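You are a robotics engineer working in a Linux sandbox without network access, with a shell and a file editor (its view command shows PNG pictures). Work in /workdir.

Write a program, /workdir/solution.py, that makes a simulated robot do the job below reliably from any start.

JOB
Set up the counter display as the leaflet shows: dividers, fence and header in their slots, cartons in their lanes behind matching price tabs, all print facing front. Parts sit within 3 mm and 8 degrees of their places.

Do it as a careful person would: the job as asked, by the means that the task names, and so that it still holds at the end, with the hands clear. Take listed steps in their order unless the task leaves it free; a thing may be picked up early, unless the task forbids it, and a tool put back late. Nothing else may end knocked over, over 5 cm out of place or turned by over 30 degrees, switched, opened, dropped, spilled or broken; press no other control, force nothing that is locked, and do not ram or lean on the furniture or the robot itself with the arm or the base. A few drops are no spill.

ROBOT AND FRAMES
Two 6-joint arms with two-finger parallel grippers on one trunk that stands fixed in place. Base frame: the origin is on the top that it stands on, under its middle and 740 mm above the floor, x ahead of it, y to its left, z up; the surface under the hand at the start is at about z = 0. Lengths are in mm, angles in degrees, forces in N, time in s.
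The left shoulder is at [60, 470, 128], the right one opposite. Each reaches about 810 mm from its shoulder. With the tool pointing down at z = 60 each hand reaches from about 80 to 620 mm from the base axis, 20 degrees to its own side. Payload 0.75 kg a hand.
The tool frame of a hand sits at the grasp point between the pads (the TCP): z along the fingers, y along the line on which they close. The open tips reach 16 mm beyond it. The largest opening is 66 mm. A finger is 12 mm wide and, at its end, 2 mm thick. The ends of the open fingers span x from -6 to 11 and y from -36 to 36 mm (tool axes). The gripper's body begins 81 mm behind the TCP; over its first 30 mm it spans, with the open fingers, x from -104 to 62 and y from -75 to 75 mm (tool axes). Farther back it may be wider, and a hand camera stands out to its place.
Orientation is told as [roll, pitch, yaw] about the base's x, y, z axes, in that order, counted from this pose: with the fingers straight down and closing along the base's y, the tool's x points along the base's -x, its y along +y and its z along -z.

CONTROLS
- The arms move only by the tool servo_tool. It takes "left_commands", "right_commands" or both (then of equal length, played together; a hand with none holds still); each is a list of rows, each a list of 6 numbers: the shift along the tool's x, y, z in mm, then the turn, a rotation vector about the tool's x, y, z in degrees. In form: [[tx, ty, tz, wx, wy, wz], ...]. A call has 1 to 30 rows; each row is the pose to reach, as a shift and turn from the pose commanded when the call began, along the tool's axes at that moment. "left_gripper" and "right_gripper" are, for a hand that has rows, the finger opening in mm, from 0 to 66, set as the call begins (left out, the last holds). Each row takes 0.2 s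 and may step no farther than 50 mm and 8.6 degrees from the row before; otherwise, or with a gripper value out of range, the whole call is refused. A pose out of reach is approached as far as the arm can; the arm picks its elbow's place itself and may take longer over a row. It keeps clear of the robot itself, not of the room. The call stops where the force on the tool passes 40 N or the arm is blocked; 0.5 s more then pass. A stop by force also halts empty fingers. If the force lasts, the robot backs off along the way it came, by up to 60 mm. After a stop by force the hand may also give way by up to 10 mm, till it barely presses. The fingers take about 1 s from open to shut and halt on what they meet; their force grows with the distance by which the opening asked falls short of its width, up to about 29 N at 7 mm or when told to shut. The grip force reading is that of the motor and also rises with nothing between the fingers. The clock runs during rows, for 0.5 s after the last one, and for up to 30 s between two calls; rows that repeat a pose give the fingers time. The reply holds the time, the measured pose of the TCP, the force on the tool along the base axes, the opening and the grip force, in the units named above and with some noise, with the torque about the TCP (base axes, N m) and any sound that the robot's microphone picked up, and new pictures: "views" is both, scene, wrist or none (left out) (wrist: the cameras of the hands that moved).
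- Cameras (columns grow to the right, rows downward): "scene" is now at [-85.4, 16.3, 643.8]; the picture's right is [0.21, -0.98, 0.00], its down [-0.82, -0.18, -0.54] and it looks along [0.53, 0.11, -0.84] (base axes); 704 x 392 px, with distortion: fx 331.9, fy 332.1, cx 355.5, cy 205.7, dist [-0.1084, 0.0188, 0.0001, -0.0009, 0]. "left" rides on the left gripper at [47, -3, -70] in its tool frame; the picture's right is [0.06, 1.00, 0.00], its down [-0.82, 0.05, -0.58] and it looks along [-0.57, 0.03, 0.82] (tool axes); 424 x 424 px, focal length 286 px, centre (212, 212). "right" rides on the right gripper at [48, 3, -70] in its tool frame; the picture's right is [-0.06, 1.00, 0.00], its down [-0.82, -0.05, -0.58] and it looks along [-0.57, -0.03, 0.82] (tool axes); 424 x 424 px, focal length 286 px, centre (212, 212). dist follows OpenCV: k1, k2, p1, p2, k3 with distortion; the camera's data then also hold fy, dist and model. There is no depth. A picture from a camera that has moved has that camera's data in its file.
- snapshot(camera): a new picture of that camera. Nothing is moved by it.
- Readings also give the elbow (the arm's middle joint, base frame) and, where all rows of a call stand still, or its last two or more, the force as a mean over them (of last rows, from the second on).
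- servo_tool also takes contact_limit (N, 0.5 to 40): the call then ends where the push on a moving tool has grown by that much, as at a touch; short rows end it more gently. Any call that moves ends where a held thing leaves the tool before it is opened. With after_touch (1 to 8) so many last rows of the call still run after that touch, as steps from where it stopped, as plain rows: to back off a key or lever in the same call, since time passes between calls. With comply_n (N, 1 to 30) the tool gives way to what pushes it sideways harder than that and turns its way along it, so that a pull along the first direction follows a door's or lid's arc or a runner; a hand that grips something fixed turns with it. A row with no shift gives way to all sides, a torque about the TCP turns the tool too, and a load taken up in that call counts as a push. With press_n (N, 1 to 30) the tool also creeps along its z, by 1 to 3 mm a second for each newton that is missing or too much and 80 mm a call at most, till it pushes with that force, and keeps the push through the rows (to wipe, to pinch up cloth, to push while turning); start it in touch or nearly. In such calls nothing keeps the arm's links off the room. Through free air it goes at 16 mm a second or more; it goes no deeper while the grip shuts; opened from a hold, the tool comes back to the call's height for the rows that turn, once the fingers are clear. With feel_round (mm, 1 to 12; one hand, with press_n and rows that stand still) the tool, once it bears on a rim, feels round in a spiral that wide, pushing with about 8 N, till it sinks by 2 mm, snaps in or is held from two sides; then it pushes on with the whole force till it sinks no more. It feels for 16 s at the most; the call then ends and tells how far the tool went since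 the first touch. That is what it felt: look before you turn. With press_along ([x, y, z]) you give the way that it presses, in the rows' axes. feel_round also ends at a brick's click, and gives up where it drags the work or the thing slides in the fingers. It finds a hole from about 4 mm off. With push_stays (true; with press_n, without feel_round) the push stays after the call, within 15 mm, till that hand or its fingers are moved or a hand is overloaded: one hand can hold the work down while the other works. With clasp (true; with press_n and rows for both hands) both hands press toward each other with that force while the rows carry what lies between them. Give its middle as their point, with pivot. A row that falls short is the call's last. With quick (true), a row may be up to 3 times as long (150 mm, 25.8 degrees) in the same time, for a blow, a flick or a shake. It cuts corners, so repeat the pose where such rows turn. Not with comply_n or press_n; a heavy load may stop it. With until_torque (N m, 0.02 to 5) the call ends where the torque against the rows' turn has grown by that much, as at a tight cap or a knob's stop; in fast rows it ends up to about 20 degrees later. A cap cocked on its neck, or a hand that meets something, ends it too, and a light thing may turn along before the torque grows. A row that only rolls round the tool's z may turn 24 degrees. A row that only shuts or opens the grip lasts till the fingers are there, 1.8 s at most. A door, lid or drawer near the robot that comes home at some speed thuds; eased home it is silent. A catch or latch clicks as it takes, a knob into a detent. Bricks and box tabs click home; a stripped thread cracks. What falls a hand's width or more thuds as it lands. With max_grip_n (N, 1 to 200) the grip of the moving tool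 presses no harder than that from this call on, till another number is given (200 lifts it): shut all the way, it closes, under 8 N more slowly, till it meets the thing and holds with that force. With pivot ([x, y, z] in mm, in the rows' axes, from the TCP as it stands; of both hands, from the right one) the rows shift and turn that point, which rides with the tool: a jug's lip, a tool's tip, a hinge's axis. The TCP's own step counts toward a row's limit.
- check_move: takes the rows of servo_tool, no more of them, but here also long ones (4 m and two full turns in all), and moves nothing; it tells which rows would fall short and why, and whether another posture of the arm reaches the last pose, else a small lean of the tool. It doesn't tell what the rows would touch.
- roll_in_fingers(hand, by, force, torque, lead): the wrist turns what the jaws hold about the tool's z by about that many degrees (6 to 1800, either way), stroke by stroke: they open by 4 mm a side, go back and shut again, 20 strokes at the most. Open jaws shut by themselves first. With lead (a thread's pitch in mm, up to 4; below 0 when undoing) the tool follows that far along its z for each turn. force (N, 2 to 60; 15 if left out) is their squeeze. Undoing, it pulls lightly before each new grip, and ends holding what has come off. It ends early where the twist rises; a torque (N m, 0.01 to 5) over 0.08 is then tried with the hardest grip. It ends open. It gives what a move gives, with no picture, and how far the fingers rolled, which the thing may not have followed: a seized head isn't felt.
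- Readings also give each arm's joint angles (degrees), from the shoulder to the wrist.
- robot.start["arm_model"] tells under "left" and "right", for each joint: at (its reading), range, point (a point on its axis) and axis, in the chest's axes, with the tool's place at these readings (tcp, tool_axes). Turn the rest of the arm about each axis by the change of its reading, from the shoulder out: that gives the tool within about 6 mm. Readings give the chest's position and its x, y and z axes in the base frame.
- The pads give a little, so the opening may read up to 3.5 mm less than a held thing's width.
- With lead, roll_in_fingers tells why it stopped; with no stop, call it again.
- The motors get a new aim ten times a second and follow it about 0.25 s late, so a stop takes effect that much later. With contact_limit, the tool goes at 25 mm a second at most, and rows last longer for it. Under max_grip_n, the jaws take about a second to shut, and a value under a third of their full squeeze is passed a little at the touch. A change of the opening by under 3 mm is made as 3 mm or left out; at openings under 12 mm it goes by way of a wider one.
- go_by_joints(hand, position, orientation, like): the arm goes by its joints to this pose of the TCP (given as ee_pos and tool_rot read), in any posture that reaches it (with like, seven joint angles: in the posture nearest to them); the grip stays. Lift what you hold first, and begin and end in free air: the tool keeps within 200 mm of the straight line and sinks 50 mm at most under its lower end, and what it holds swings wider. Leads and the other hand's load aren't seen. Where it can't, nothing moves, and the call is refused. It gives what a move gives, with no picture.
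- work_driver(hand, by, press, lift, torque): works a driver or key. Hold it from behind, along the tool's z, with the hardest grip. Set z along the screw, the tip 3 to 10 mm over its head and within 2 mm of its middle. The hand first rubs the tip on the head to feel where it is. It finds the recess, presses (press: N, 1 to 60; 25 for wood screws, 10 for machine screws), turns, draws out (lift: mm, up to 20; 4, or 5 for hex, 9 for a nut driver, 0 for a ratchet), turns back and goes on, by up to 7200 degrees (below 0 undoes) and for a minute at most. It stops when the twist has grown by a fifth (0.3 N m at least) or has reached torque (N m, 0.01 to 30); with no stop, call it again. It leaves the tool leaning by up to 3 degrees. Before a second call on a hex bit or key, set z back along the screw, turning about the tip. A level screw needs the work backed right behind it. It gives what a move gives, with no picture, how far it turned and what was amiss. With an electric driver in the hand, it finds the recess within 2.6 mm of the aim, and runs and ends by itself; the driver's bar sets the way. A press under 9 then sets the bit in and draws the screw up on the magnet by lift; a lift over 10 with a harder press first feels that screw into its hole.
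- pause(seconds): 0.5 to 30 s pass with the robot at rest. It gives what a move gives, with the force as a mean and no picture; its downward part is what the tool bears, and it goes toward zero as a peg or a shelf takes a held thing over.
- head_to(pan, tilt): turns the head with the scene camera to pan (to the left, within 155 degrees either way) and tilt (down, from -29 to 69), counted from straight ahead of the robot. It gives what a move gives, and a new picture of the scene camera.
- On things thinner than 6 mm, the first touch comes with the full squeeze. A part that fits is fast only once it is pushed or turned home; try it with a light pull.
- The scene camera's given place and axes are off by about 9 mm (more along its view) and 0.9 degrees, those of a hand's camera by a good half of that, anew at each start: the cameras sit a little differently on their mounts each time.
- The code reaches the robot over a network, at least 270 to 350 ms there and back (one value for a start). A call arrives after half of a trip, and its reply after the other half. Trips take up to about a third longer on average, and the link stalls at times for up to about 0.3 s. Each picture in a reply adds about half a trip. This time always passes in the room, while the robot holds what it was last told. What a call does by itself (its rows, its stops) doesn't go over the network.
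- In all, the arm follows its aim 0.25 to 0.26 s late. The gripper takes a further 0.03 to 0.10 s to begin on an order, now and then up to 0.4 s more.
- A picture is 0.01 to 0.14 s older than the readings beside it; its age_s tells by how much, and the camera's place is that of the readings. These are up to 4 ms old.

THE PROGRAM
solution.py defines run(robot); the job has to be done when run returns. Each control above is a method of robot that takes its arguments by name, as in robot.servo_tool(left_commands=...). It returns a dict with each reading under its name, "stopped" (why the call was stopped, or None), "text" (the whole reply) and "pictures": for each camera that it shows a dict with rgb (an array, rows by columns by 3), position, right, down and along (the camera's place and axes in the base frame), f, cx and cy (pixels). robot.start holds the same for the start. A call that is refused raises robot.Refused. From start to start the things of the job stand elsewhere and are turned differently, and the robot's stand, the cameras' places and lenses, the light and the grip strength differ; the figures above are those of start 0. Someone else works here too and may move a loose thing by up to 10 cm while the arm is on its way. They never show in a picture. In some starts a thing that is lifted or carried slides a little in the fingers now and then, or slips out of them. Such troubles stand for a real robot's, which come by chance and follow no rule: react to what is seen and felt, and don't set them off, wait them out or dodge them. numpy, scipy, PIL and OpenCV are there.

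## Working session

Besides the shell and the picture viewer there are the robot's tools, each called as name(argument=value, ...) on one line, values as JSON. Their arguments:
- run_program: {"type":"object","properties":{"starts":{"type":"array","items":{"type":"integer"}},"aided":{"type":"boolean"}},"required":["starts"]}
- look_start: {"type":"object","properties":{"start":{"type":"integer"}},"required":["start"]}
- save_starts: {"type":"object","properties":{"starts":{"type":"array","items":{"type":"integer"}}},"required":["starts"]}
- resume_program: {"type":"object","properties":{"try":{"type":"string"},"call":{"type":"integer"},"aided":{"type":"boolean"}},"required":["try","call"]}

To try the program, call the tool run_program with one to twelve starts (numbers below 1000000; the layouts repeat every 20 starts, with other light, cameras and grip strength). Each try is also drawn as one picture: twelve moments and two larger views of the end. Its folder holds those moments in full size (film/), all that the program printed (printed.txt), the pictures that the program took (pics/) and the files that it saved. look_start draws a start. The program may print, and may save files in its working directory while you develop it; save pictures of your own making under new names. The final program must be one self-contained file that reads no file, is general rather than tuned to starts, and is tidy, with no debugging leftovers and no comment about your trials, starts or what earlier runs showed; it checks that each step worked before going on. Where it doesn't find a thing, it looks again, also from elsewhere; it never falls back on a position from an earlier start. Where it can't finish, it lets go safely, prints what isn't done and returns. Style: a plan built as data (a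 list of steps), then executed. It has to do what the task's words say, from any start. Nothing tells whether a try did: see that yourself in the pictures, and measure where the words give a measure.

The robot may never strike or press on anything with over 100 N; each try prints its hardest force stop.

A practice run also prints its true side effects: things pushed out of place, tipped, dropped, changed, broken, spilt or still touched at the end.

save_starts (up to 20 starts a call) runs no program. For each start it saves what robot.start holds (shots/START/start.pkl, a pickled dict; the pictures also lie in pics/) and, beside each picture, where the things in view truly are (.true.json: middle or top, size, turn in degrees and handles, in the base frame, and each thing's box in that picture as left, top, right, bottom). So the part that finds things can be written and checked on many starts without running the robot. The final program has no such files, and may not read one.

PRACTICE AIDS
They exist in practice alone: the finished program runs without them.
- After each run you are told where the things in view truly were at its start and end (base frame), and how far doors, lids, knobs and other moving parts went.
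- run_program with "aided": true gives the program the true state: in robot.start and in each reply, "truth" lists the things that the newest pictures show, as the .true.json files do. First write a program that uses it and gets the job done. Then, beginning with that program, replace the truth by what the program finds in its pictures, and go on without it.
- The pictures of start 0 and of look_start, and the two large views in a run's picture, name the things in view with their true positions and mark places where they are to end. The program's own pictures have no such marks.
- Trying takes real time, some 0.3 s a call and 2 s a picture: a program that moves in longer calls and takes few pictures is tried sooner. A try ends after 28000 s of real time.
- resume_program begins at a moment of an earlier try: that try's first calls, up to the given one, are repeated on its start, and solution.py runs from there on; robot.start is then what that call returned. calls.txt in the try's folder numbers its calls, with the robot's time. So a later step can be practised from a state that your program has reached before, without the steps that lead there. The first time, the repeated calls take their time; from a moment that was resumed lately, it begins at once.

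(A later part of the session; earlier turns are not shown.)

```bash
cd /workdir && cat src/c_vision.py src/d_find.py
```

```text
# -------------------------------------------------------------------------------------------------------- seeing

# Samples along edges as a camera should see them: their places in the room and in the picture, the direction
# across the edge, and the change of the colour's logarithm in that direction (a unit vector, and its size).
Edges = namedtuple('Edges', 'points pixels across change contrast')
GRAINS = (1.5, 0.8, 0.4)  # mm between the samples of a print, from coarse to fine
DARK = 14  # added to a brightness before its logarithm is taken
Fit = namedtuple('Fit', 'share count information')  # share of the samples that met an edge, and how many did


class View:
    """A picture and the pose of its camera (x right, y down, z along the view)."""

    def __init__(self, picture, pose):
        self.pose = pose
        self.focal = np.array([picture['f'], picture.get('fy', picture['f'])])
        self.centre = np.array([picture['cx'], picture['cy']]) - 0.5
        rgb = np.asarray(picture['rgb'])
        self.free = np.zeros(rgb.shape[:2], np.uint8)  # pixels that show the room
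        self.free[3:-3, 3:-3] = 1
        if 'dist' in picture:
            lens = np.array([[self.focal[0], 0, self.centre[0]], [0, self.focal[1], self.centre[1]], [0, 0, 1]])
            rgb = cv2.undistort(rgb, lens, np.array(picture['dist'], float))
        self.image = cv2.GaussianBlur(rgb.astype(np.float32), (0, 0), 0.6)

    @lru_cache(maxsize=8)
    def softened(self, grain):
        """The picture's brightness, blurred to suit samples that lie grain mm apart close to the camera."""
        return cv2.GaussianBlur(self.image.sum(2).astype(float), (0, 0), 2 * grain)

    def project(self, points):
        local = apply(inv(self.pose), points)
        return local[..., :2] / np.maximum(local[..., 2:], 1e-3) * self.focal + self.centre, local[..., 2]

    def rays(self, pixels):
        return np.c_[(pixels - self.centre) / self.focal, np.ones(len(pixels))] @ self.pose[:3, :3].T

    def at_height(self, pixel, z):
        ray = self.rays(np.array([pixel], float))[0]
        return self.pose[:3, 3] + ray * (z - self.pose[2, 3]) / min(ray[2], -1e-3)

    def read(self, image, pixels):
        """An image's values at the nearest pixels."""
        columns = (pixels[..., 0] + 0.5).clip(0, image.shape[1] - 1).astype(int)
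        return image[(pixels[..., 1] + 0.5).clip(0, image.shape[0] - 1).astype(int), columns]

    def cast(self, bodies, pixels):
        """What should show at these pixels: depth, body, box, colour, and how far the face looks up."""
        rays, n = self.rays(pixels), len(pixels)
        depth, owner, boxes, facing = np.full(n, np.inf), np.full(n, -1), np.zeros(n, int), np.ones(n)
        colour = np.tile(np.array(COLOURS['table'], float), (n, 1))
        for index, body in enumerate(bodies):
            far, box, normal = body.cast(self.pose[:3, 3], rays)
            hit = far < depth
            depth[hit], owner[hit], boxes[hit], facing[hit] = far[hit], index, box[hit], normal[hit].clip(0)
            colour[hit] = body.colours[box[hit]]
        return depth, owner, boxes, colour, facing

    def shown(self, bodies, body, points):
        """Which of some points in a body's frame should be seen among all the bodies, and at which pixels."""
        pixels = self.project(apply(body.pose, points))[0]
        seen = (self.read(self.free, pixels) > 0) & (self.cast(bodies, pixels)[1] == bodies.index(body))
        return seen, pixels[seen]

    def edges(self, bodies, wanted, spacing=5.0):
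        """The edges of the wanted bodies that should be seen among all the bodies."""
        rows = []
        for body in wanted:
            rims = body.rims
            toward = apply(inv(body.pose), self.pose[:3, 3]) - rims[:, :3]
            rims = rims[((rims[:, 6:9] * toward).sum(1) > 0) | ((rims[:, 9:12] * toward).sum(1) > 0)]
            points = apply(body.pose, rims[:, :3])
            pixels, depth = self.project(points)
            along = self.project(points + rims[:, 3:6] @ body.pose[:3, :3].T)[0] - pixels
            length = norm(along, axis=1) + 1e-9
            keep = (depth > 15) & (self.read(self.free, pixels) > 0)
            keep &= rims[:, 13] * length > 1.2 * norm(rims[:, 3:6], axis=1)
            dense = np.where(rims[:, 14] < 0.3 * rims[:, 14].max(initial=0), 2, 1)  # short edges count double
            keep &= np.diff(np.floor(np.cumsum(length * keep * dense) / spacing), prepend=0) > 0
            rows.append(np.c_[points, pixels, along[:, 1] / length, -along[:, 0] / length, depth,
                              np.full(len(rims), bodies.index(body)), rims[:, 12]][keep])
        rows = np.vstack(rows)
        n, pixels, across = len(rows), rows[:, 3:5], rows[:, 5:7]
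        seen = self.cast(bodies, np.vstack([pixels, pixels - 1.3 * across, pixels + 1.3 * across]))
        depth, owner, box, colour, facing = (values.reshape(3, n, *values.shape[1:]) for values in seen)
        own = (owner == rows[:, 8]) & (box == rows[:, 9])
        shade = np.where(colour[..., 2] > 180, 0.75, 0.56)  # of a side face against a top face
        before, after = np.log(colour * (shade + (1 - shade) * facing)[..., None] + DARK)[1:]
        size = norm(after - before, axis=1)
        # Between faces of one colour, only the rim of a top face can be relied on.
        sure = (colour[1] != colour[2]).any(1) | np.where(facing[1] > facing[2], own[1], own[2])
        keep = (depth[0] > rows[:, 7] - 0.4) & (own[1] | own[2]) & sure & (size > 0.3)
        return Edges(rows[keep, :3], pixels[keep], across[keep], (after - before)[keep] / size[keep, None], size[keep])

    def steps(self, edges, reach):
        """For each sample, the four likeliest colour steps within reach across it: offsets and merits."""
        if not len(edges.points):
            return np.zeros((0, 4)), np.zeros((0, 4))
        offsets = np.arange(-reach - 2, reach + 2.1, 0.5)
        line = edges.pixels[:, None] + offsets[:, None] * edges.across[:, None]
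        along = edges.across[:, None, ::-1] * [1.2, -1.2]
        profile = sum(cv2.remap(self.image, (line + k * along).astype(np.float32), None, cv2.INTER_CUBIC,
                                borderMode=cv2.BORDER_REPLICATE) for k in (-1, 0, 1)).clip(0) / 3
        rise = ((profile[:, 2:] - profile[:, :-2]) * edges.change[:, None]).sum(2)
        a, b, c = rise[:, 1:-3], rise[:, 2:-2], rise[:, 3:-1]
        peak = (b > a) & (b >= c) & (b > 2.5) & (self.read(self.free, line[:, 3:-3]) > 0)
        where = offsets[3:-3] + 0.25 * (a - c) / np.minimum(a - 2 * b + c, -1e-6)
        jump = np.log((profile[:, 6:] + DARK) / (profile[:, :-6] + DARK))
        size = (jump * edges.change[:, None]).sum(2)
        likeness = size / (norm(jump, axis=2) + 1e-6)
        merit = peak * (1.8 * size / edges.contrast[:, None]).clip(0, 1) * likeness.clip(0, 1) ** 2
        best = np.argsort(-merit, axis=1)[:, :4]
        return np.take_along_axis(where * peak, best, 1), np.take_along_axis(merit, best, 1)

    def slopes(self, edges, frame):
        """Pixels by which each sample moves across its edge, per mm and degree of the edges in a frame's axes."""
        local, across = apply(inv(self.pose), edges.points), edges.across * self.focal
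        pull = np.c_[across, -(across * local[:, :2]).sum(1) / local[:, 2]] / local[:, 2:]
        pull = pull @ self.pose[:3, :3].T @ frame[:3, :3]
        return np.c_[pull, np.radians(np.cross(apply(inv(frame), edges.points), pull))]

    def scores(self, edges, moves, blur):
        """How well the edges suit the picture after each of many moves."""
        soft = cv2.GaussianBlur(np.log(self.image + DARK), (0, 0), blur)
        gradient = np.dstack([np.gradient(soft, axis=1), np.gradient(soft, axis=0)]) * self.free[..., None] * 3.4 * blur
        weights = np.c_[edges.change * edges.across[:, :1], edges.change * edges.across[:, 1:]]
        weights = (weights / edges.contrast[:, None]).astype(np.float32)
        cameras = (inv(self.pose) @ moves)[:, :3].astype(np.float32)
        total = np.zeros(len(moves))
        for i in range(0, len(weights), 1 + len(weights) // 250):
            local = cameras @ np.append(edges.points[i], 1).astype(np.float32)
            pixels = local[:, :2] / np.maximum(local[:, 2:], 1) * self.focal + self.centre
            total += (self.read(gradient, pixels) @ weights[i]).clip(-0.3, 1)
        return total


def align(views, edges_in, move, frame, sigma, reaches=(8, 4, 2, 2), done=np.eye(4)):
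    """Brings edges onto the pictures. move(D) moves them by D; sigma is how far off they may be, in frame's axes."""
    prior = np.diag(1 / np.array(sigma, float) ** 2)
    for reach in reaches:
        edges = [edges_in(view) for view in views]
        slopes = np.vstack([view.slopes(e, frame) for view, e in zip(views, edges)])
        where, merit = map(np.vstack, zip(*[view.steps(e, reach) for view, e in zip(views, edges)]))
        so_far, step = six(inv(frame) @ done @ frame), np.zeros(6)
        for width in np.geomspace(0.6 * reach, max(0.6, 0.2 * reach), 6):
            votes = merit * np.exp(-0.5 * ((where - (slopes @ step)[:, None]) / width) ** 2)
            total = votes.sum(1)
            weight = total / (total + 0.15) * merit.max(1) / max(width, 1) ** 2
            information = (slopes.T * weight) @ slopes
            pull = slopes.T @ (weight * (votes * where).sum(1) / (total + 1e-9))
            step = np.linalg.solve(information + prior, pull - prior @ so_far)
        change = frame @ motion(step) @ inv(frame)
        move(change)
        done = change @ done
    count = int((total > 0.25).sum())
    return Fit(count / max(len(total), 1), count, information)


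def search(views, edges_in, frame, ranges, blur=2.2, rating=None):
    """The move, out of a grid in frame's axes, after which the edges suit the views best; a rating weights them."""
    moves = frame @ motion(grid(*ranges)) @ inv(frame)
    scores = sum(view.scores(edges_in(view), moves, blur) for view in views)
    return moves[(scores * rating(moves) if rating else scores).argmax()]


def fit_camera(view, bodies, wanted, frame, sigma, ranges=None):
    """Corrects a view's pose by the wanted bodies; with ranges, after a search in the camera's own axes."""
    def edges_in(seen):
        return seen.edges(bodies, wanted)

    def move(change):
        view.pose = inv(change) @ view.pose

    jump = search([view], edges_in, view.pose, ranges) if ranges else np.eye(4)
    move(jump)
    return align([view], edges_in, move, frame, sigma, (10, 5, 3, 2) if ranges else (5, 3, 2), jump)


def fit_body(body, views, bodies, frame, sigma, ranges=None, rating=None):
    """Corrects a body's pose by its edges in the views; with ranges, after a search in frame's axes."""
    def edges_in(view):
        return view.edges(bodies, [body], 3.5)

    def move(change):
        body.pose = change @ body.pose

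    jump = search(views, edges_in, frame, ranges, rating=rating) if ranges else np.eye(4)
    move(jump)
    return align(views, edges_in, move, frame, sigma, (6, 4, 2, 2), jump)


def top_print(view, part, pose, grain):
    """The print on a part's top as a view shows it for a pose of the part: details of about grain mm, normalised."""
    xs, ys = (np.arange(2 - half, half - 2, grain) for half in part.half[:2])
    points = np.dstack([*np.meshgrid(xs, ys), np.full((len(ys), len(xs)), part.half[2])])
    pixels = view.project(apply(pose, points))[0]
    image = ndimage.map_coordinates(view.softened(grain), pixels.T[::-1], order=1, mode='nearest')
    detail = (image - cv2.GaussianBlur(image, (0, 0), 3)) * np.outer(np.hanning(len(xs)), np.hanning(len(ys))) ** 0.5
    return detail.ravel() / (norm(detail) + 1e-6)


def learn_print(part, view):
    part.prints = {grain: top_print(view, part, part.pose, grain) for grain in GRAINS}


def fit_print(part, view, frame, sigma, ranges):
    """Corrects a part's pose by the print on its top, as it was seen before; the share is how alike they are."""
    def moved(step):
        return frame @ motion(step) @ inv(frame) @ part.pose

    def misfit(step, grain):
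        return top_print(view, part, moved(step), grain) - part.prints[grain]

    steps, prior = grid(*ranges), np.diag((0.03 / np.array(sigma, float)) ** 2)
    step = steps[np.argmin([norm(misfit(step, GRAINS[0])) for step in steps])].astype(float)
    for grain in np.repeat(GRAINS, 4):
        slopes = 5 * np.array([misfit(step + nudge, grain) - misfit(step - nudge, grain) for nudge in np.eye(6) / 10])
        step -= np.linalg.solve(slopes @ slopes.T + prior, slopes @ misfit(step, grain) + prior @ step)
    likeness = 1 - norm(misfit(step, GRAINS[-1])) ** 2
    part.pose = moved(step)
    return Fit(likeness, len(part.prints[GRAINS[0]]), None)


def camera_pose(picture):
    """A picture's camera pose as the robot tells it."""
    T = shift(*picture['position'])
    T[:3, :3] = Rotation.from_matrix(np.array([picture['right'], picture['down'], picture['along']]).T).as_matrix()
    return T


# Hue, its tolerance, and the least saturation, in the plane of log(red / green) and log(blue / green).
HUES = {'red': (-5, 20, 0.4), 'orange': (-45, 20, 0.38), 'yellow': (-83, 14, 0.4), 'green': (-142, 22, 0.2),
        'teal': (181, 18, 0.14), 'purple': (58, 26, 0.17)}


def colour_masks(view, white):
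    """For each colour the pixels that show it, given how white looks to this camera."""
    image = view.image * 212 / white + 8
    chroma = np.log(image[..., 0] / image[..., 1]) + 1j * np.log(image[..., 2] / image[..., 1])
    masks = {name: (np.abs(np.angle(chroma * np.exp(-1j * np.radians(hue)), deg=True)) < spread)
             & (np.abs(chroma) > least) for name, (hue, spread, least) in HUES.items()}
    masks['white'] = (np.abs(chroma) < 0.17) & (image[..., 1] > 118)
    masks['black'] = (np.abs(chroma) < 0.17) & (image[..., 1] < 75)
    return {name: mask & (view.free > 0) for name, mask in masks.items()}


def filled(mask):
    return ndimage.binary_fill_holes(ndimage.binary_closing(mask, iterations=2))


def outline(view, points, grow=0):
    """The pixels within the hull of some points."""
    mask = np.zeros(view.free.shape, np.uint8)
    pixels, depth = view.project(points)
    if (depth > 5).any():
        hull = cv2.convexHull((pixels[depth > 5].clip(-3000, 3000) * 16).astype(np.int32))
        cv2.fillConvexPoly(mask, hull, 1, shift=4)
    return cv2.dilate(mask, np.ones((2 * grow + 1, 2 * grow + 1), np.uint8)) > 0


def hide(view, bodies, grow):
    """Takes what lies behind some bodies out of a view's free pixels."""
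    for body in bodies:
        for low, high in zip(body.low, body.high):
            corners = low + np.indices((3, 3, 3)).reshape(3, -1).T / 2 * (high - low)
            view.free[outline(view, apply(body.pose, corners), grow)] = 0


def absence(view, masks, bodies, part):
    """The share of a part's pixels that show the bare mat or table instead."""
    inside = cv2.erode(outline(view, apply(part.pose, part.corners)).astype(np.uint8), np.ones((5, 5), np.uint8))
    pixels = np.argwhere(inside)[:, ::-1].astype(float)
    pixels = pixels[::1 + len(pixels) // 400]
    pixels = pixels[view.read(view.free, pixels) > 0]
    if len(pixels) < 25:
        return 0
    pixels = pixels[view.cast(bodies, pixels)[1] == bodies.index(part)]
    bare = ~filled(masks[part.kind.colour]) & ~np.any([masks[name] for name in (*HUES, 'black')], 0)
    return view.read(bare, pixels).sum() / max(len(pixels), 25)


def silhouette_match(view, evidence, box, corners):
    """Slides the outline of the corners about a box of the evidence; gives the best score and the outline's shift."""
    pixels = view.project(corners)[0]
    margin = 2 + int(3 * view.focal[0] / view.project(corners.mean(0))[1])
    origin = np.floor(pixels.min(0)).astype(int) - margin
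    size = np.ceil(pixels.max(0)).astype(int) + margin - origin + 1
    if size.max() > 900:
        return -1, (0, 0)
    inside = np.zeros(size[::-1], np.uint8)
    cv2.fillConvexPoly(inside, cv2.convexHull(((pixels - origin) * 16).astype(np.int32)), 255, cv2.LINE_AA, 4)
    inside = inside.astype(np.float32) / 255
    ring = cv2.dilate(inside, np.ones((2 * margin + 1, 2 * margin + 1), np.uint8)) - inside
    slack = np.maximum(np.array(box[2:]) - size, 0) // 2 + size // 4 + 3
    corner = origin - slack
    patch = cv2.warpAffine(evidence, np.float32([[1, 0, -corner[0]], [0, 1, -corner[1]]]), tuple(size + 2 * slack))
    score = cv2.matchTemplate(patch, inside, cv2.TM_CCORR) - cv2.matchTemplate(patch.clip(0), ring, cv2.TM_CCORR)
    _, best, _, at = cv2.minMaxLoc(score)
    return best / inside.sum(), np.array(at) - slack


def find_parts(view, masks, kind, known, ground, most):
    """Parts of a kind that a view shows and the known parts don't explain, the surest first.

    They are taken to stand upright; ground(point) is the height under a point, or None outside the work area.
    """
    own = masks[kind.colour] | (masks['green'] & (kind is HEADER))
    if kind is not DIVIDER:
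        own = filled(own)
    evidence = np.where(own, 1, -1).astype(np.float32)
    evidence[~own & (np.any([masks[name] for name in (*HUES, 'black')], 0) | (view.free == 0))] = 0
    for body in known:
        evidence[outline(view, apply(body.pose, body.shell), 2)] = 0
    probe, found = Part(kind, np.eye(4)), []
    yaws = np.arange(-90, 90, 3 if max(kind.size) > 100 else 10)
    while len(found) < most:
        _, _, boxes, middles = cv2.connectedComponentsWithStats((evidence > 0).astype(np.uint8))
        best = (0.3 if max(kind.size) > 50 else 0.15, None)
        for box, middle in zip(boxes[1:], middles[1:]):
            scale = view.focal[0] / view.project(view.at_height(middle, MAT))[1]
            if not 0.02 < box[4] / scale ** 2 / np.prod(sorted(kind.size)[1:]) < 12:
                continue
            under = ground(view.at_height(middle, MAT + probe.half[2]))
            for yaw in yaws if under is not None else []:
                probe.pose, z = turn('z', yaw), under + probe.half[2]
                centre = view.at_height(box[:2] + box[2:4] / 2, z)
                corners = apply(probe.pose, probe.corners) + centre
                if probe.thin:  # its foot is hidden in a rack
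                    corners[:, 2] = corners[:, 2].clip(under + 7)
                score, slid = silhouette_match(view, evidence, box[:4], corners)
                if score > best[0]:
                    best = score, shift(*view.at_height(box[:2] + box[2:4] / 2 + slid, z)) @ probe.pose
        if best[1] is None:
            break
        found.append(Part(kind, best[1]))
        evidence[outline(view, apply(best[1], probe.corners), 3)] = 0
    return found


def print_side(view, masks, bodies, part):
    """1 if the view shows the part's print where its pose has it, -1 if the part is the other way round, else 0."""
    x, y, z = part.half
    side = np.sign(apply(inv(part.pose), view.pose[:3, 3])[0])
    mark, depths = ('green', (6, 30)) if part.kind is HEADER else ('white', (7, 17)) if part.thin else ('green', (3, 12))
    points = [(side * x, across, z - depth) for across in np.linspace(-0.8, 0.8, 25) * y
              for depth in np.linspace(*depths, 8)]
    pixels = view.shown(bodies, part, np.array(points))[1]
    if len(pixels) < 50:
        return 0
    marked, plain = (view.read(masks[name], pixels).mean() for name in (mark, part.kind.colour))
    return -side if marked > 0.12 else side if marked < 0.03 and plain > 0.7 else 0


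def fit_fallen(part, looks, others):
    """Finds how a carton lies, from its colour in several views with their masks; gives the share it explains."""
    rows = []
    for view, masks in looks:
        middle, depth = view.project(part.pose[:3, 3])
        pixels = middle + grid((110, 4), (110, 4)) * view.focal / depth
        pixels = pixels[view.read(view.free, pixels) > 0]
        far, _, _, colour, _ = view.cast(others, pixels)
        coloured = view.read(filled(masks[part.kind.colour] | masks['green']), pixels)
        plain = view.read(filled(masks[part.kind.colour]), pixels)
        votes = np.where(coloured, np.where((colour == part.colours[0]).all(1), 0, plain), -1)
        rows.append(np.c_[np.tile(view.pose[:3, 3], (len(pixels), 1)), view.rays(pixels), far, votes][votes != 0])
    rows = np.vstack(rows).astype(np.float32)
    half, chance = part.half.astype(np.float32)[:, None], np.random.default_rng(0)

    def scores(poses, rows):
        back = inv(poses)[:, :3].astype(np.float32)
        origins, rays = back[:, :, :3] @ rows[:, :3].T + back[:, :, 3:], back[:, :, :3] @ rows[:, 3:6].T + 1e-9
        middle, spread = -origins / rays, half / np.abs(rays)
        return ((middle - spread).max(1) < np.minimum((middle + spread).min(1), rows[:, 6])) @ rows[:, 7]

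    places = motion(np.c_[grid((90, 15), (90, 15), (60, 15)), np.zeros((13 * 13 * 9, 3))]) @ part.pose
    pose = places[scores(places, rows[::7]).argmax()]
    sideways = np.cross(pose[:3, 3] - rows[:, :3], rows[:, 3:6])
    rows = rows[norm(sideways, axis=1) < (norm(part.half) + 20) * norm(rows[:, 3:6], axis=1)]
    poses = pose @ motion(np.c_[np.zeros((300, 3)), Rotation.random(300, random_state=0).as_rotvec(degrees=True)])
    for spread in np.geomspace(6, 0.5, 24):
        poses = poses[np.argsort(-scores(poses, rows))[:60]]
        poses = np.vstack([poses, poses[0] @ QUARTER_TURNS,
                           poses.repeat(4, 0) @ motion(chance.normal(0, spread, (240, 6)) * (1, 1, 1, 2, 2, 2))])
    part.pose = poses[0]
    return scores(poses[:1], rows)[0] / max((rows[:, 7] > 0).sum(), 100)


def ink(spots):
    """How much of a carton's card the print covers at spots, given in parts of its half size."""
    return sum(mark[6] * ((spots >= mark[0:6:2]) & (spots <= mark[1:6:2])).all(1) for mark in CARTON_MARKS)


def name_faces(part, looks, bodies):
    """Turns a carton's own frame by quarter turns till its print lies where the views show it."""
    points, inked = [], []
    for (view, masks), side, axis in itertools.product(looks, (-1, 1), range(3)):
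        spots = side * np.roll(FACE, axis, 1)
        toward = apply(inv(part.pose), view.pose[:3, 3]) - spots.mean(0) * part.half
        if side * toward[axis] > 0.25 * norm(toward):
            seen, pixels = view.shown(bodies, part, spots * part.half)
            points.append(spots[seen])
            inked.append(~view.read(masks[part.kind.colour], pixels))
    alike = [turned for turned in QUARTER_TURNS if norm(part.half @ np.abs(turned[:3, :3]) - part.half) < 4]
    misfits = [norm(ink(np.vstack(points) @ turned[:3, :3]) - np.concatenate(inked)) for turned in alike]
    part.pose = part.pose @ alike[np.argmin(misfits)]


def plainness(view, masks, bodies, part, moves=np.eye(4)[None]):
    """After each of many moves of a carton: the share of the unprinted card on top that shows its colour."""
    spots = FACE[:, ::-1] @ levelling(part.pose)[:3, :3].T
    points = spots[ink(spots) == 0] * part.half
    points = apply(part.pose, points[view.shown(bodies, part, points)[0]])
    pixels = view.project(np.einsum('mij,pj->mpi', moves[:, :3, :3], points) + moves[:, None, :3, 3])[0]
    return view.read(masks[part.kind.colour], pixels).sum(1) / view.read(view.free, pixels).sum(1).clip(10)


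def finger_corners(gap, side):
    """Four corners of a finger's outline as its own camera sees it, in the tool frame."""
    corners = np.array([(-16.4, 4.0, -25), (-1.56, -0.12, 15.6), (8.1, 0.1, 16), (11.5, 2.2, -2)])
    return (corners + (0, gap / 2, 0)) * (1, side, 1)


def hide_fingers(view, mount, gap):
    """Takes the hand's own fingers out of a view's free pixels."""
    hidden = np.zeros_like(view.free)
    for side in (-1, 1):
        a, b, c, d = view.project(apply(view.pose @ inv(mount), finger_corners(gap, side)))[0]
        inner, outer = (p + 900 * (q - p) / norm(q - p) for p, q in ((b, a), (c, d)))
        outer[1] = min(outer[1], c[1] + 80)  # the finger's root stands out beyond that line
        cv2.fillPoly(hidden, [np.array([inner, b, c, outer, (outer[0], inner[1])]).astype(np.int32)], 1)
    view.free[cv2.dilate(hidden, np.ones((11, 11), np.uint8)) > 0] = 0


def fit_mount(pictures, gap, mount):
    """The true pose of a hand's camera in the tool frame, from the fingers' outlines in its pictures."""
    views = [View(picture, mount) for picture in pictures]
    brightest = np.max([picture['rgb'] for picture in pictures], 0)  # only the fingers are dark in all of them
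    steady = View({**pictures[0], 'rgb': brightest.clip(0.4 * np.percentile(brightest, 90))}, mount)

    def edges_in(view):
        points, across = [], []
        for side in (-1, 1):
            corners = finger_corners(gap, side)
            for a, b, first, last, count in zip(corners, corners[1:], (0.35, 0.2, 0.1), (0.95, 0.8, 0.9), (30, 8, 20)):
                along = np.subtract(*view.project(np.array([b, a]))[0])
                points.append(np.linspace(a + first * (b - a), a + last * (b - a), count))
                across.append(np.tile(side * along[::-1] * [1, -1] / norm(along), (count, 1)))
        points = np.vstack(points)
        return Edges(points, view.project(points)[0], np.vstack(across), np.full((len(points), 3), 3 ** -0.5),
                     np.full(len(points), 0.8))

    def move(change):
        for view in views:
            view.pose = inv(change) @ view.pose

    jump = search([steady], edges_in, np.eye(4), ((18, 1), (15, 1), (18, 1.5), 0, 0, 0), 1.5)
    move(jump)
    align(views, edges_in, move, shift(*mount[:3, 3]), (5, 5, 5, 0.3, 0.3, 0.3), (6, 4, 2, 2), jump)
    return views[0].pose
```

```bash
cd /workdir && cat src/e_arm.py src/z_dev.py; cat dev/tr; ls dev; ls; ls runs* tries* 2>/dev/null | head -30
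```

```text
# ---------------------------------------------------------------------------------------------------------- arms

SHOULDERS = {'left': (60, 470, 128), 'right': (60, -470, 128)}
DOWN = turn('y', 180)  # the tool pointing down, with its camera toward the robot
JOINT_AXES = 'zyyzyz'  # waist, shoulder, elbow, forearm roll, wrist pitch, wrist roll
LOWEST, HIGHEST = np.array([-150, -85, 29, -100, 18, -168]), np.array([150, 65, 160, 100, 121, 168])
PLAY = np.array([0.16, 0.7, 0.3, 0.08, 0.08, 0.08])  # by how much a moving joint trails its command
WRIST = np.array([0, 0, -200])  # where its three axes meet, in the tool frame
OPEN = 66
FOREARM = [(-35, 35, -35, 35, -300, 30, 'black')]

# How far off an arm may be: joint zeros, joint gains, sag under weight, the pose of its foot and of its hand.
DOUBT = np.array([[3] * 6, [0.01] * 6, [0.01, 0.1, 0.2, 0.3, 0.2, 0.01], [20, 20, 1.5, 0.3, 0.3, 1],
                  [0.7, 0.7, 0.7, 0.3, 0.3, 0.3]])


def links(side, angles):
    """Poses of the six joints and of the tool."""
    poses = [shift(*SHOULDERS[side])]
    for axis, angle, offset in zip(JOINT_AXES, angles, (0, 0, (60, 0, 300), (0, 0, 300), 0, 0)):
        poses.append((poses[-1] @ shift(*offset) if offset else poses[-1]) @ turn(axis, angle))
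    return poses[1:] + [poses[-1] @ shift(*-WRIST)]


def joint_angles(side, tool):
    """Angles that put the tool at a pose, or stretch the arm toward it."""
    x, y, z = apply(tool, WRIST) - SHOULDERS[side]
    upper, crank = np.hypot(60, 300), np.arctan2(60, 300)
    reach = np.clip(norm([x, y, z]), 10, upper + 299.999)
    bend = np.arccos((reach ** 2 - upper ** 2 - 300 ** 2) / (600 * upper))
    lean = np.arctan2(np.hypot(x, y), z) - np.arccos((reach ** 2 + upper ** 2 - 300 ** 2) / (2 * upper * reach))
    waist, shoulder, elbow = np.degrees([np.arctan2(y, x), lean - crank, bend + crank])
    M = inv(turn('z', waist) @ turn('y', shoulder + elbow)) @ tool
    wrist = np.arctan2(M[1, 2], M[0, 2]), np.arccos(M[2, 2].clip(-1, 1)), np.arctan2(M[2, 1], -M[2, 0])
    return np.array([waist, shoulder, elbow, *np.degrees(wrist)])


def error_terms(side, angles):
    """What each joint's zero, gain and sag are multiplied by."""
    poses = links(side, angles)
    centres = np.array([(poses[1] + poses[2]) / 2, (poses[2] + poses[3]) / 2, poses[5] @ shift(0, 0, 80)])[:, :3, 3]
    torques = [np.cross((centres[first:] - T[:3, 3]).sum(0), (0, 0, -0.009)) @ T[:3, 'xyz'.index(axis)]
               for T, axis, first in zip(poses, JOINT_AXES, (0, 0, 1, 1, 2, 2))]
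    return np.array([np.ones(6), angles - (0, 15, 80, 0, 80, 0), torques])


@lru_cache
def hand_shell(gap):
    return Body(hand_boxes(gap), np.eye(4)).shell


def clearance(points, obstacles, limit=30):
    return min(body.distance(points, limit) for body in obstacles)


def width_in(part, grip):
    return part.kind.size[np.abs(grip[:3, 1]).argmax()]


class Arm:
    """One arm: its motors, a model of its errors learnt from pictures, and what it holds."""

    def __init__(self, robot, side):
        self.robot, self.side = robot, side
        self.inward = -1 if side == 'left' else 1
        self.note(robot.start)
        self.aim = self.reading  # the pose last commanded
        self.slack = np.zeros(6)  # command less reading, for joints in the middle of their play
        self.told_mount = self.mount = inv(self.reading) @ camera_pose(robot.start['pictures'][side])
        self.errors = np.zeros_like(DOUBT)
        self.patch = np.eye(4)  # what the model left over at the last sighting
        self.sightings = []
        self.white = None  # how its camera shows white
        self.load, self.grip = None, None  # the part held, and the tool's pose in that part's frame
        self.forearm = Body(FOREARM, np.eye(4)).shell

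    def note(self, reply):
        roll, pitch, yaw = reply[self.side + '_tool_rot']
        self.reading = shift(*reply[self.side + '_ee_pos']) @ turn('z', yaw) @ turn('y', pitch) @ turn('x', roll) @ DOWN
        self.angles = joint_angles(self.side, self.reading)
        self.gap, self.force = reply[self.side + '_finger_gap'], np.array(reply[self.side + '_ft_force'])

    # The model of its errors

    def foot(self):
        return shift(*SHOULDERS[self.side]) @ motion(self.errors[3]) @ inv(shift(*SHOULDERS[self.side]))

    def tool(self, angles=None):
        """Where the tool truly is at these motor angles, or now."""
        angles = self.angles if angles is None else angles
        angles = angles + (self.errors[:3] * error_terms(self.side, angles)).sum(0)
        return self.patch @ self.foot() @ links(self.side, angles)[-1] @ motion(self.errors[4])

    def solve(self, tool):
        """Motor angles that truly put the tool at a pose, or None if it is out of reach."""
        angles = joint_angles(self.side, inv(self.patch @ self.foot()) @ tool @ inv(motion(self.errors[4])))
        motors = angles - (self.errors[:3] * error_terms(self.side, angles - self.errors[0])).sum(0)
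        return motors if angles[2] > 20 and ((motors > LOWEST) & (motors < HIGHEST)).all() else None

    def learn(self, angles, tool, information):
        """Fits the model to all sightings of the tool; information is that of this one, in the tool's axes."""
        spread = inv(information + 1e-4 * np.eye(6)) + np.diag([0.3, 0.3, 0.3, 0.1, 0.1, 0.1]) ** 2
        self.sightings.append((angles, error_terms(self.side, angles), tool, inv(spread)))
        for _ in range(3 if len(self.sightings) < 12 else 1):
            normal, pull = np.diag(DOUBT.ravel() ** -2), -self.errors.ravel() / DOUBT.ravel() ** 2
            foot, hand = self.foot(), motion(self.errors[4])
            for motors, terms, seen, weight in self.sightings:
                poses = foot @ links(self.side, motors + (self.errors[:3] * terms).sum(0))
                back = inv(poses[-1] @ hand)
                turns = [(back @ T, 'xyz'.index(axis)) for T, axis in zip(poses, JOINT_AXES)]
                base = back @ foot @ shift(*SHOULDERS[self.side])
                turns += [(base, axis) for axis in range(3)]
                axes, points = (np.array([T[:3, axis if k else 3] for T, axis in turns]) for k in (1, 0))
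                spins = np.c_[np.radians(np.cross(points, axes)), axes].T
                slopes = np.hstack([*(spins[:, :6] * row for row in terms), np.r_[base[:3, :3], np.zeros((3, 3))],
                                    spins[:, 6:], np.eye(6)])
                miss = six(back @ seen)
                weight = weight / (1 + miss @ weight @ miss / 25) if len(self.sightings) > 12 else weight
                normal += slopes.T @ weight @ slopes
                pull += slopes.T @ weight @ miss
            self.errors += np.linalg.solve(normal, pull).reshape(DOUBT.shape)
        self.patch = motion(six(tool @ inv(self.tool(angles)) @ self.patch))

    # Its shape

    def bodies(self, angles=None):
        angles = self.angles if angles is None else angles
        return [Body(hand_boxes(self.gap), self.tool(angles)), Body(FOREARM, links(self.side, angles)[3])]

    def points(self, angles, gap, load=None, grip=None):
        """Points all over the hand, the forearm and a load."""
        tool = self.tool(angles)
        points = [apply(tool, hand_shell(round(gap))), apply(links(self.side, angles)[3], self.forearm)]
        return np.vstack(points + ([apply(tool @ inv(grip), load.shell)] if load else []))

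    def picture(self):
        picture = self.robot.snapshot(camera=self.side)['pictures'][self.side]
        self.reading = camera_pose(picture) @ inv(self.told_mount)
        self.angles = joint_angles(self.side, self.reading)
        return picture

    def view(self, picture, angles=None):
        """A picture of the hand's camera, placed where the model has that camera."""
        view = View(picture, self.tool(angles) @ self.mount)
        hide_fingers(view, self.mount, self.gap)
        return view

    def aimed(self, turned, point, distance):
        """The tool's pose, turned as given, from which its camera looks at a point."""
        return shift(*point - apply(turned @ self.mount, np.array([0, 0, distance]))) @ turned

    # Its moves

    def send(self, poses, **options):
        """Commands tool poses, as the motors read them, row by row."""
        while poses:
            rows = [six(inv(self.aim) @ pose) for pose in poses[:30]]
            rows = list(itertools.takewhile(lambda row: norm(row[3:]) < 165, rows))
            try:
                reply = self.robot.servo_tool(**{self.side + '_commands': np.array(rows).tolist()}, **options)
            except self.robot.Refused as refusal:
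                raise Setback(f'a move was refused: {refusal}')
            self.note(reply)
            self.aim, poses = poses[len(rows) - 1], poses[len(rows):]
            trouble = reply['stopped'] or next((key for key in reply if 'out of reach' in key), None)
            if trouble:
                self.aim = self.reading
            if self.load:
                part, part.pose = self.load, self.tool() @ inv(self.grip)
                if 'left the tool' in str(trouble) or self.gap < 0.3 * width_in(part, self.grip):
                    self.load = None
                    raise Slip(part)
            if trouble:
                raise Setback(f'the {self.side} arm stopped: {trouble}')

    def commands(self, waypoints, pace, ease=False):
        """Poses that lead the joints through waypoints at about pace mm a row, ahead of them by their play."""
        poses, here = [], self.angles
        for there in waypoints:
            distance, angle = apart(links(self.side, here)[-1], links(self.side, there)[-1])
            count = max(distance / pace, angle / 7, np.abs(there - here).max() / 7) * (1.6 if ease else 1)
            shares = np.linspace(0, 1, int(count) + 2)[1:]
            shares = (1 - np.cos(np.pi * shares)) / 2 if ease else shares
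            lead = self.slack + PLAY * np.clip((there - here) / 0.05, -1, 1)
            poses += [links(self.side, here + share * (there - here) + lead)[-1] for share in shares]
            here = there
        filled = [self.aim]
        for pose in poses:
            step = six(inv(filled[-1]) @ pose)
            count = int(max(norm(step[:3]) / 46, norm(step[3:]) / 8)) + 1
            filled += [filled[-1] @ motion(step * (i + 1) / count) for i in range(count)]
        return filled[1:]

    def move(self, waypoints, pace, ease=False, free=True, **options):
        """Goes through waypoints of motor angles; a move through free air also tells about the joints' slack."""
        before = ([self.angles] + waypoints)[-2]
        self.send(self.commands(waypoints, pace, ease), **options)
        if free and norm(self.force) < 10:
            lead = joint_angles(self.side, self.aim) - self.angles - PLAY * np.sign(waypoints[-1] - before)
            self.slack += 0.5 * (lead - self.slack) * (np.abs(waypoints[-1] - before) > 0.05)

    def line(self, goal):
        """Waypoints along the straight way to a pose."""
        start = self.tool()
        step = six(inv(start) @ goal)
        count = int(norm(step[:3]) / 20) + 1
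        waypoints = [self.solve(start @ motion(step * (i + 1) / count)) for i in range(count)]
        if any(angles is None for angles in waypoints):
            raise Setback(f"a place is out of the {self.side} arm's reach")
        return waypoints

    def glide(self, goal, pace=4.0, free=True):
        """Goes slowly and straight to a pose."""
        self.move(self.line(goal), pace, free=free)

    def settle(self, goal, within, tries=4):
        """Glides to a pose and corrects till the tool is within so much of it sideways."""
        for _ in range(tries):
            self.glide(goal, 3)
            off = (self.tool() - goal)[:3, 3]
            if off[2] > 3 and self.force[2] > 10:
                raise Setback(f'the {self.side} hand met something on its way down')
            if np.hypot(*off[:2]) < within and abs(off[2]) < 1.5:
                return

    def feel(self, goal, quick, slow):
        """Creeps to a pose while the wrist sways by two rotation vectors, so that a part finds past a rim."""
        poses = self.commands(self.line(goal), max(apart(self.tool(), goal)[0], 0.1) / 59)
        shares = np.linspace(0, 1, len(poses))[:, None]
        turns = np.sin(42 * shares) * quick + np.sin(15.7 * shares) * slow
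        turns *= np.minimum(0.4 + shares, 12 * (1 - shares)).clip(0, 1)
        self.send(list(poses @ shift(*WRIST) @ motion(np.c_[0 * turns, turns]) @ shift(*-WRIST)))

    def set_gap(self, gap, force=200, rows=1):
        self.send([self.aim] * rows, **{self.side + '_gripper': gap, 'max_grip_n': force})

    def raised(self, angles, height):
        """Motor angles with the tool straight above at a height, drawn in as far as the arm's reach needs."""
        tool = self.tool(angles)
        toward = np.r_[SHOULDERS[self.side][:2] - tool[:2, 3], 0]
        for share in np.arange(0, 0.4, 0.02):
            found = self.solve(shift(*share * toward) @ up(tool, height - tool[2, 3]))
            if found is not None:
                return found
        return angles

    def travel(self, goal, obstacles, margin=14, least=5, **options):
        """Goes to a pose by the lowest way that keeps the hand and its load clear, by the margin if it can."""
        start, end = self.angles, self.solve(goal)
        if end is None:
            raise Setback(f"a place is out of the {self.side} arm's reach")
        gap = max(self.gap, options.get(self.side + '_gripper', 0))

        def room(angles):
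            return clearance(self.points(angles, gap, self.load, self.grip), obstacles, margin)

        def tightest(a, b, need):
            count = int(max(apart(self.tool(a), self.tool(b))[0] / 14, np.abs(b - a).max() / 5)) + 2
            spare = 0
            for angles in np.linspace(a, b, count)[1:-1]:
                spare = min(spare, room(angles) - need)
                if spare < least - margin:
                    break
            return spare

        def ways():
            yield [start, end]
            top = max(self.tool(start)[2, 3], goal[2, 3])
            for rise in (0, 20, 45, 75, 110, 150, 200):
                yield [self.raised(start, top + rise), self.raised(end, top + rise)]
            a, b = (self.raised(angles, max(top, 220)) for angles in (start, end))
            for share in (0.7, 0.4):  # the wrist turns while the arm is swung outward
                yield [a, a * (share, 1, 1, 1, 1, 1), b * (share, 1, 1, 1, 1, 1), b]

        first, last, best = room(start) - 2, room(end) - 2, (-np.inf, None)
        for index, way in enumerate(ways()):
            near = index == 0 and apart(self.tool(start), goal)[0] < 80
            spare = min(*(tightest(a, b, min(first, last) if near else margin) for a, b in zip(way, way[1:])),
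                        tightest(start, way[0], first), tightest(way[-1], end, last))
            if spare > best[0]:
                best = spare, way + [end]
            if spare >= 0:
                break
        if best[0] < least - margin:
            raise Setback(f'no clear way for the {self.side} arm')
        waypoints = [b for a, b in zip([start] + best[1], best[1]) if np.abs(b - a).max() > 0.3] or [end]
        self.move(waypoints, 40, ease=True, **options)




# ======== development tail ========
import pickle as _pk, time as _time, copy as _copy, os as _os, sys as _sys, traceback as _tb
np.set_printoptions(precision=2, suppress=True, linewidth=200)
_S = dict(n=0, t=0.0, shop=None, k=0, cpu=_time.process_time())
_log = open('trace.txt', 'w', buffering=1)
def _say(*a): print('[%d %.0fs]' % (_S['n'], _S['t']), *a, file=_log)
class _Proxy:
    def __init__(s, r): s._r = r; s.start = r.start; s.Refused = r.Refused
    def __getattr__(s, name):
        def f(**kw):
            r = getattr(s._r, name)(**kw); _S['n'] += 1; _S['t'] = r.get('time_s', _S['t'])
            extra = {k: v for k, v in r.items() if not k.startswith(('left', 'right', 'chest', 'head', 'time', 'text', 'pictures', 'truth')) and v}
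            extra.pop('stops so far', 0)
            if extra: _say('REPLY', extra)
            if 'time_s' in r: _S['last'] = r
            return r
        return f
def _light(b): return dict(low=b.low, high=b.high, colours=b.colours, pose=b.pose.copy(), kind=getattr(b, 'kind', None) and b.kind.name)
def _dump(tag, views, bodies, target, before, args):
    _S['k'] += 1; _os.makedirs('fits', exist_ok=True)
    _pk.dump(dict(tag=tag, n=_S['n'], views=[dict(pose=v.pose, focal=v.focal, centre=v.centre, free=np.packbits(v.free), png=cv2.imencode('.png', v.image.clip(0, 255).round().astype(np.uint8))[1]) for v in views],
                  bodies=[_light(b) for b in bodies], target=[bodies.index(b) for b in target], before=before, args=args), open('fits/%03d.pkl' % _S['k'], 'wb'))
    return _S['k']
_fb, _fc = fit_body, fit_camera
def fit_body(body, views, bodies, frame, sigma, ranges=None, rating=None):
    T = body.pose; f = _fb(body, views, bodies, frame, sigma, ranges, rating); who = _sys._getframe(1).f_code.co_name
    k = _dump(who, views, bodies, [body], T, (frame, sigma, ranges))
    _say('  #%d body' % k, who, body.kind.name if isinstance(body, Part) else 'tray', '%.2f %d' % f[:2], 'moved', six(inv(frame) @ body.pose @ inv(T) @ frame), 'at', six(inv(_S['shop'].tray.pose) @ body.pose) if isinstance(body, Part) else six(body.pose)); return f
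_fp = fit_print
def fit_print(body, view, frame, sigma, ranges):
    T = body.pose; f = _fp(body, view, frame, sigma, ranges); who = _sys._getframe(1).f_code.co_name
    k = _dump(who, [view], _S['shop'].things(), [body], T, (frame, sigma, ranges))
    _say('  #%d body' % k, who, body.kind.name, 'P%.2f' % f[0], 'moved', six(inv(frame) @ body.pose @ inv(T) @ frame), 'at', six(inv(_S['shop'].tray.pose) @ body.pose)); return f
def fit_camera(view, bodies, wanted, frame, sigma, ranges=None):
    T = view.pose; f = _fc(view, bodies, wanted, frame, sigma, ranges); who = _sys._getframe(1).f_code.co_name
    k = _dump(who, [view], bodies, wanted, T, (frame, sigma, ranges))
    _say('  #%d cam' % k, who, '%.2f %d' % f[:2], six(inv(frame) @ view.pose @ inv(T) @ frame)); return f
def _wrap(cls, name, after):
    old = getattr(cls, name)
    def new(self, *a, **k):
        r = old(self, *a, **k); after(self, r, *a, **k); return r
    setattr(cls, name, new)
def _off(arm, goal): return np.r_[(arm.tool() - goal)[:3, 3], six(arm.tool() @ inv(goal))[3:]]
def _force(arm): return np.array(_S['last'][arm.side + '_ft_force'])
_wrap(Arm, 'settle', lambda s, r, goal, *a, **k: _say('  settle', s.side, _off(s, goal)))
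_wrap(Arm, 'feel', lambda s, r, goal, *a, **k: _say('  feel', s.side, _off(s, goal), 'F', _force(s)))
_wrap(Arm, 'glide', lambda s, r, goal, *a, **k: k.get('free', True) or _say('  glide', s.side, _off(s, goal), 'F', _force(s)))
_wrap(Arm, 'set_gap', lambda s, r, *a, **k: _say('  gap', s.side, a, s.gap, _S['last'][s.side + '_grip_force']))
_wrap(Workshop, 'calibrate', lambda s, r, arm: _say('calibrated', arm.side, len(arm.sightings), arm.errors.round(2).tolist(), 'slack', arm.slack))
_wrap(Workshop, 'plan_leg', lambda s, r, part, step: _say('LEG', part.kind.name, r and (r.arm.side, 'final' if r.stop is step else s.pose_of(r.stop)[:3, 3], round(r.cost), 'yaw %.0f tilt %.0f' % (np.degrees(np.arctan2(-r.grip[0, 1], r.grip[1, 1])), np.degrees(np.arcsin(r.grip[2, 0])))), 'cpu %.0f' % (_time.process_time() - _S['cpu'])))
_wrap(Workshop, '__init__', lambda s, r, robot: _S.update(shop=s))
_si = Setback.__init__
def _plain(o, seen):
    if isinstance(o, (Body, Arm, Workshop)):
        if id(o) not in seen:
            seen[id(o)] = d = {'_class': type(o).__name__}
            d.update({k: _plain(v, seen) for k, v in o.__dict__.items() if k not in ('robot', 'rims', 'shell', 'leg')})
        return seen[id(o)]
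    if isinstance(o, Step): return ('Step', PLAN.index(o))
    if isinstance(o, Kind): return ('Kind', o.name)
    if isinstance(o, (list, tuple)): return (list if isinstance(o, list) else tuple)(_plain(x, seen) for x in o)
    if isinstance(o, dict): return {_plain(k, seen): _plain(v, seen) for k, v in o.items()}
    return o
def _save(name): _pk.dump(_plain(_S['shop'], {}), open(name, 'wb'))
def _setback(s, *a): _si(s, *a); _say('SETBACK', *a); _save('shop%d.pkl' % _S['n'])
_wrap(Workshop, 'forget', lambda s, r, part: _say('FORGET', part.kind.name, part.pose[:3, 3], _sys._getframe(2).f_code.co_name))
_wrap(Workshop, 'accept', lambda s, r, part, step: _say('PLACED', PLAN.index(step), part.kind.name, six(inv(s.pose_of(step)) @ part.pose)))
_ff, _nf = fit_fallen, name_faces
def fit_fallen(part, looks, others):
    looks = list(looks); T = part.pose; r = _ff(part, looks, others)
    k = _dump('fallen', [v for v, _ in looks], others + [part], [part], T, None)
    _say('  #%d fallen' % k, part.kind.name, '%.2f' % r, len(looks), part.pose[:3, 3], part.pose[:3, :3].T.round(2).tolist()); return r
def name_faces(part, looks, bodies):
    _nf(part, looks, bodies); _say('  faces', part.pose[:3, :3].T.round(2).tolist())
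_wrap(Workshop, 'righting_leg', lambda s, r, part: _say('RIGHT', part.kind.name, r.arm.side, round(r.cost), r.stop[:3, 3], r.stop[:3, 2], 'tool z', (part.pose @ r.grip)[:3, 2]))
_ps = print_side
def print_side(*a):
    r = _ps(*a); _say('  print side', r); return r
_wrap(Workshop, 'look_around', lambda s, r: _save('shop%d.pkl' % _S['n']))
Setback.__init__ = _setback
_run = run
def run(robot):
    t = _time.time()
    try: _run(_Proxy(robot))
    finally:
        print('cpu %.0f real %.0f' % (_time.process_time() - _S['cpu'], _time.time() - t))
        _pk.dump(dict(tray=_S['shop'].tray.pose, arms=[(a.side, a.sightings, a.errors, a.mount) for a in _S['shop'].arms]), open('state.pkl', 'wb'))
#!/bin/bash
# tr RUN.START  -> compact trace
r=${1%.*}; s=${1#*.}
grep -v 'calibrat\|  gap ' /workdir/runs/$(printf %03d $r)_start$s/trace.txt | sed 's/  */ /g; s/\[ /[/g; s/ \]/]/g; s/\(\.[0-9]\)[0-9]\([] ]\)/\1\2/g' | cut -c1-${2:-150}
__pycache__
ba.py
band.py
bot.py
dbg_travel.py
dry.py
dryfall.py
ed.py
faces.py
feels.py
feels2.py
fing.pkl
fits.py
g1.pkl
geo.py
headfit.py
heads.pkl
hit.py
kin.py
lib.py
multi.py
poses0.pkl
poses1.pkl
refit.py
remeasure.py
scene003.pkl
slides.py
t1.py
t2.py
t3.py
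t4.py
t5.py
t6.py
t7.py
t8.py
t9.py
tr
u1.py
u2.py
u3.py
u4.py
u5.py
u6.py
unl.py
util.py
vis.py
whygrip.py
build.sh
dev
pics
runs
shots
solution.py
src
start0
runs:
002_start1
003_start0
004_start0
005_start21
006_start22
007_start23
008_start23
009_start24
009_start32
009_start33
010_start40
010_start41
010_start44
010_start49
010_start52
011_start60
011_start61
011_start64
011_start72
011_start73
012_start20
012_start81
012_start92
012_start93
013_start101
013_start112
013_start113
013_start80
014_start100
```

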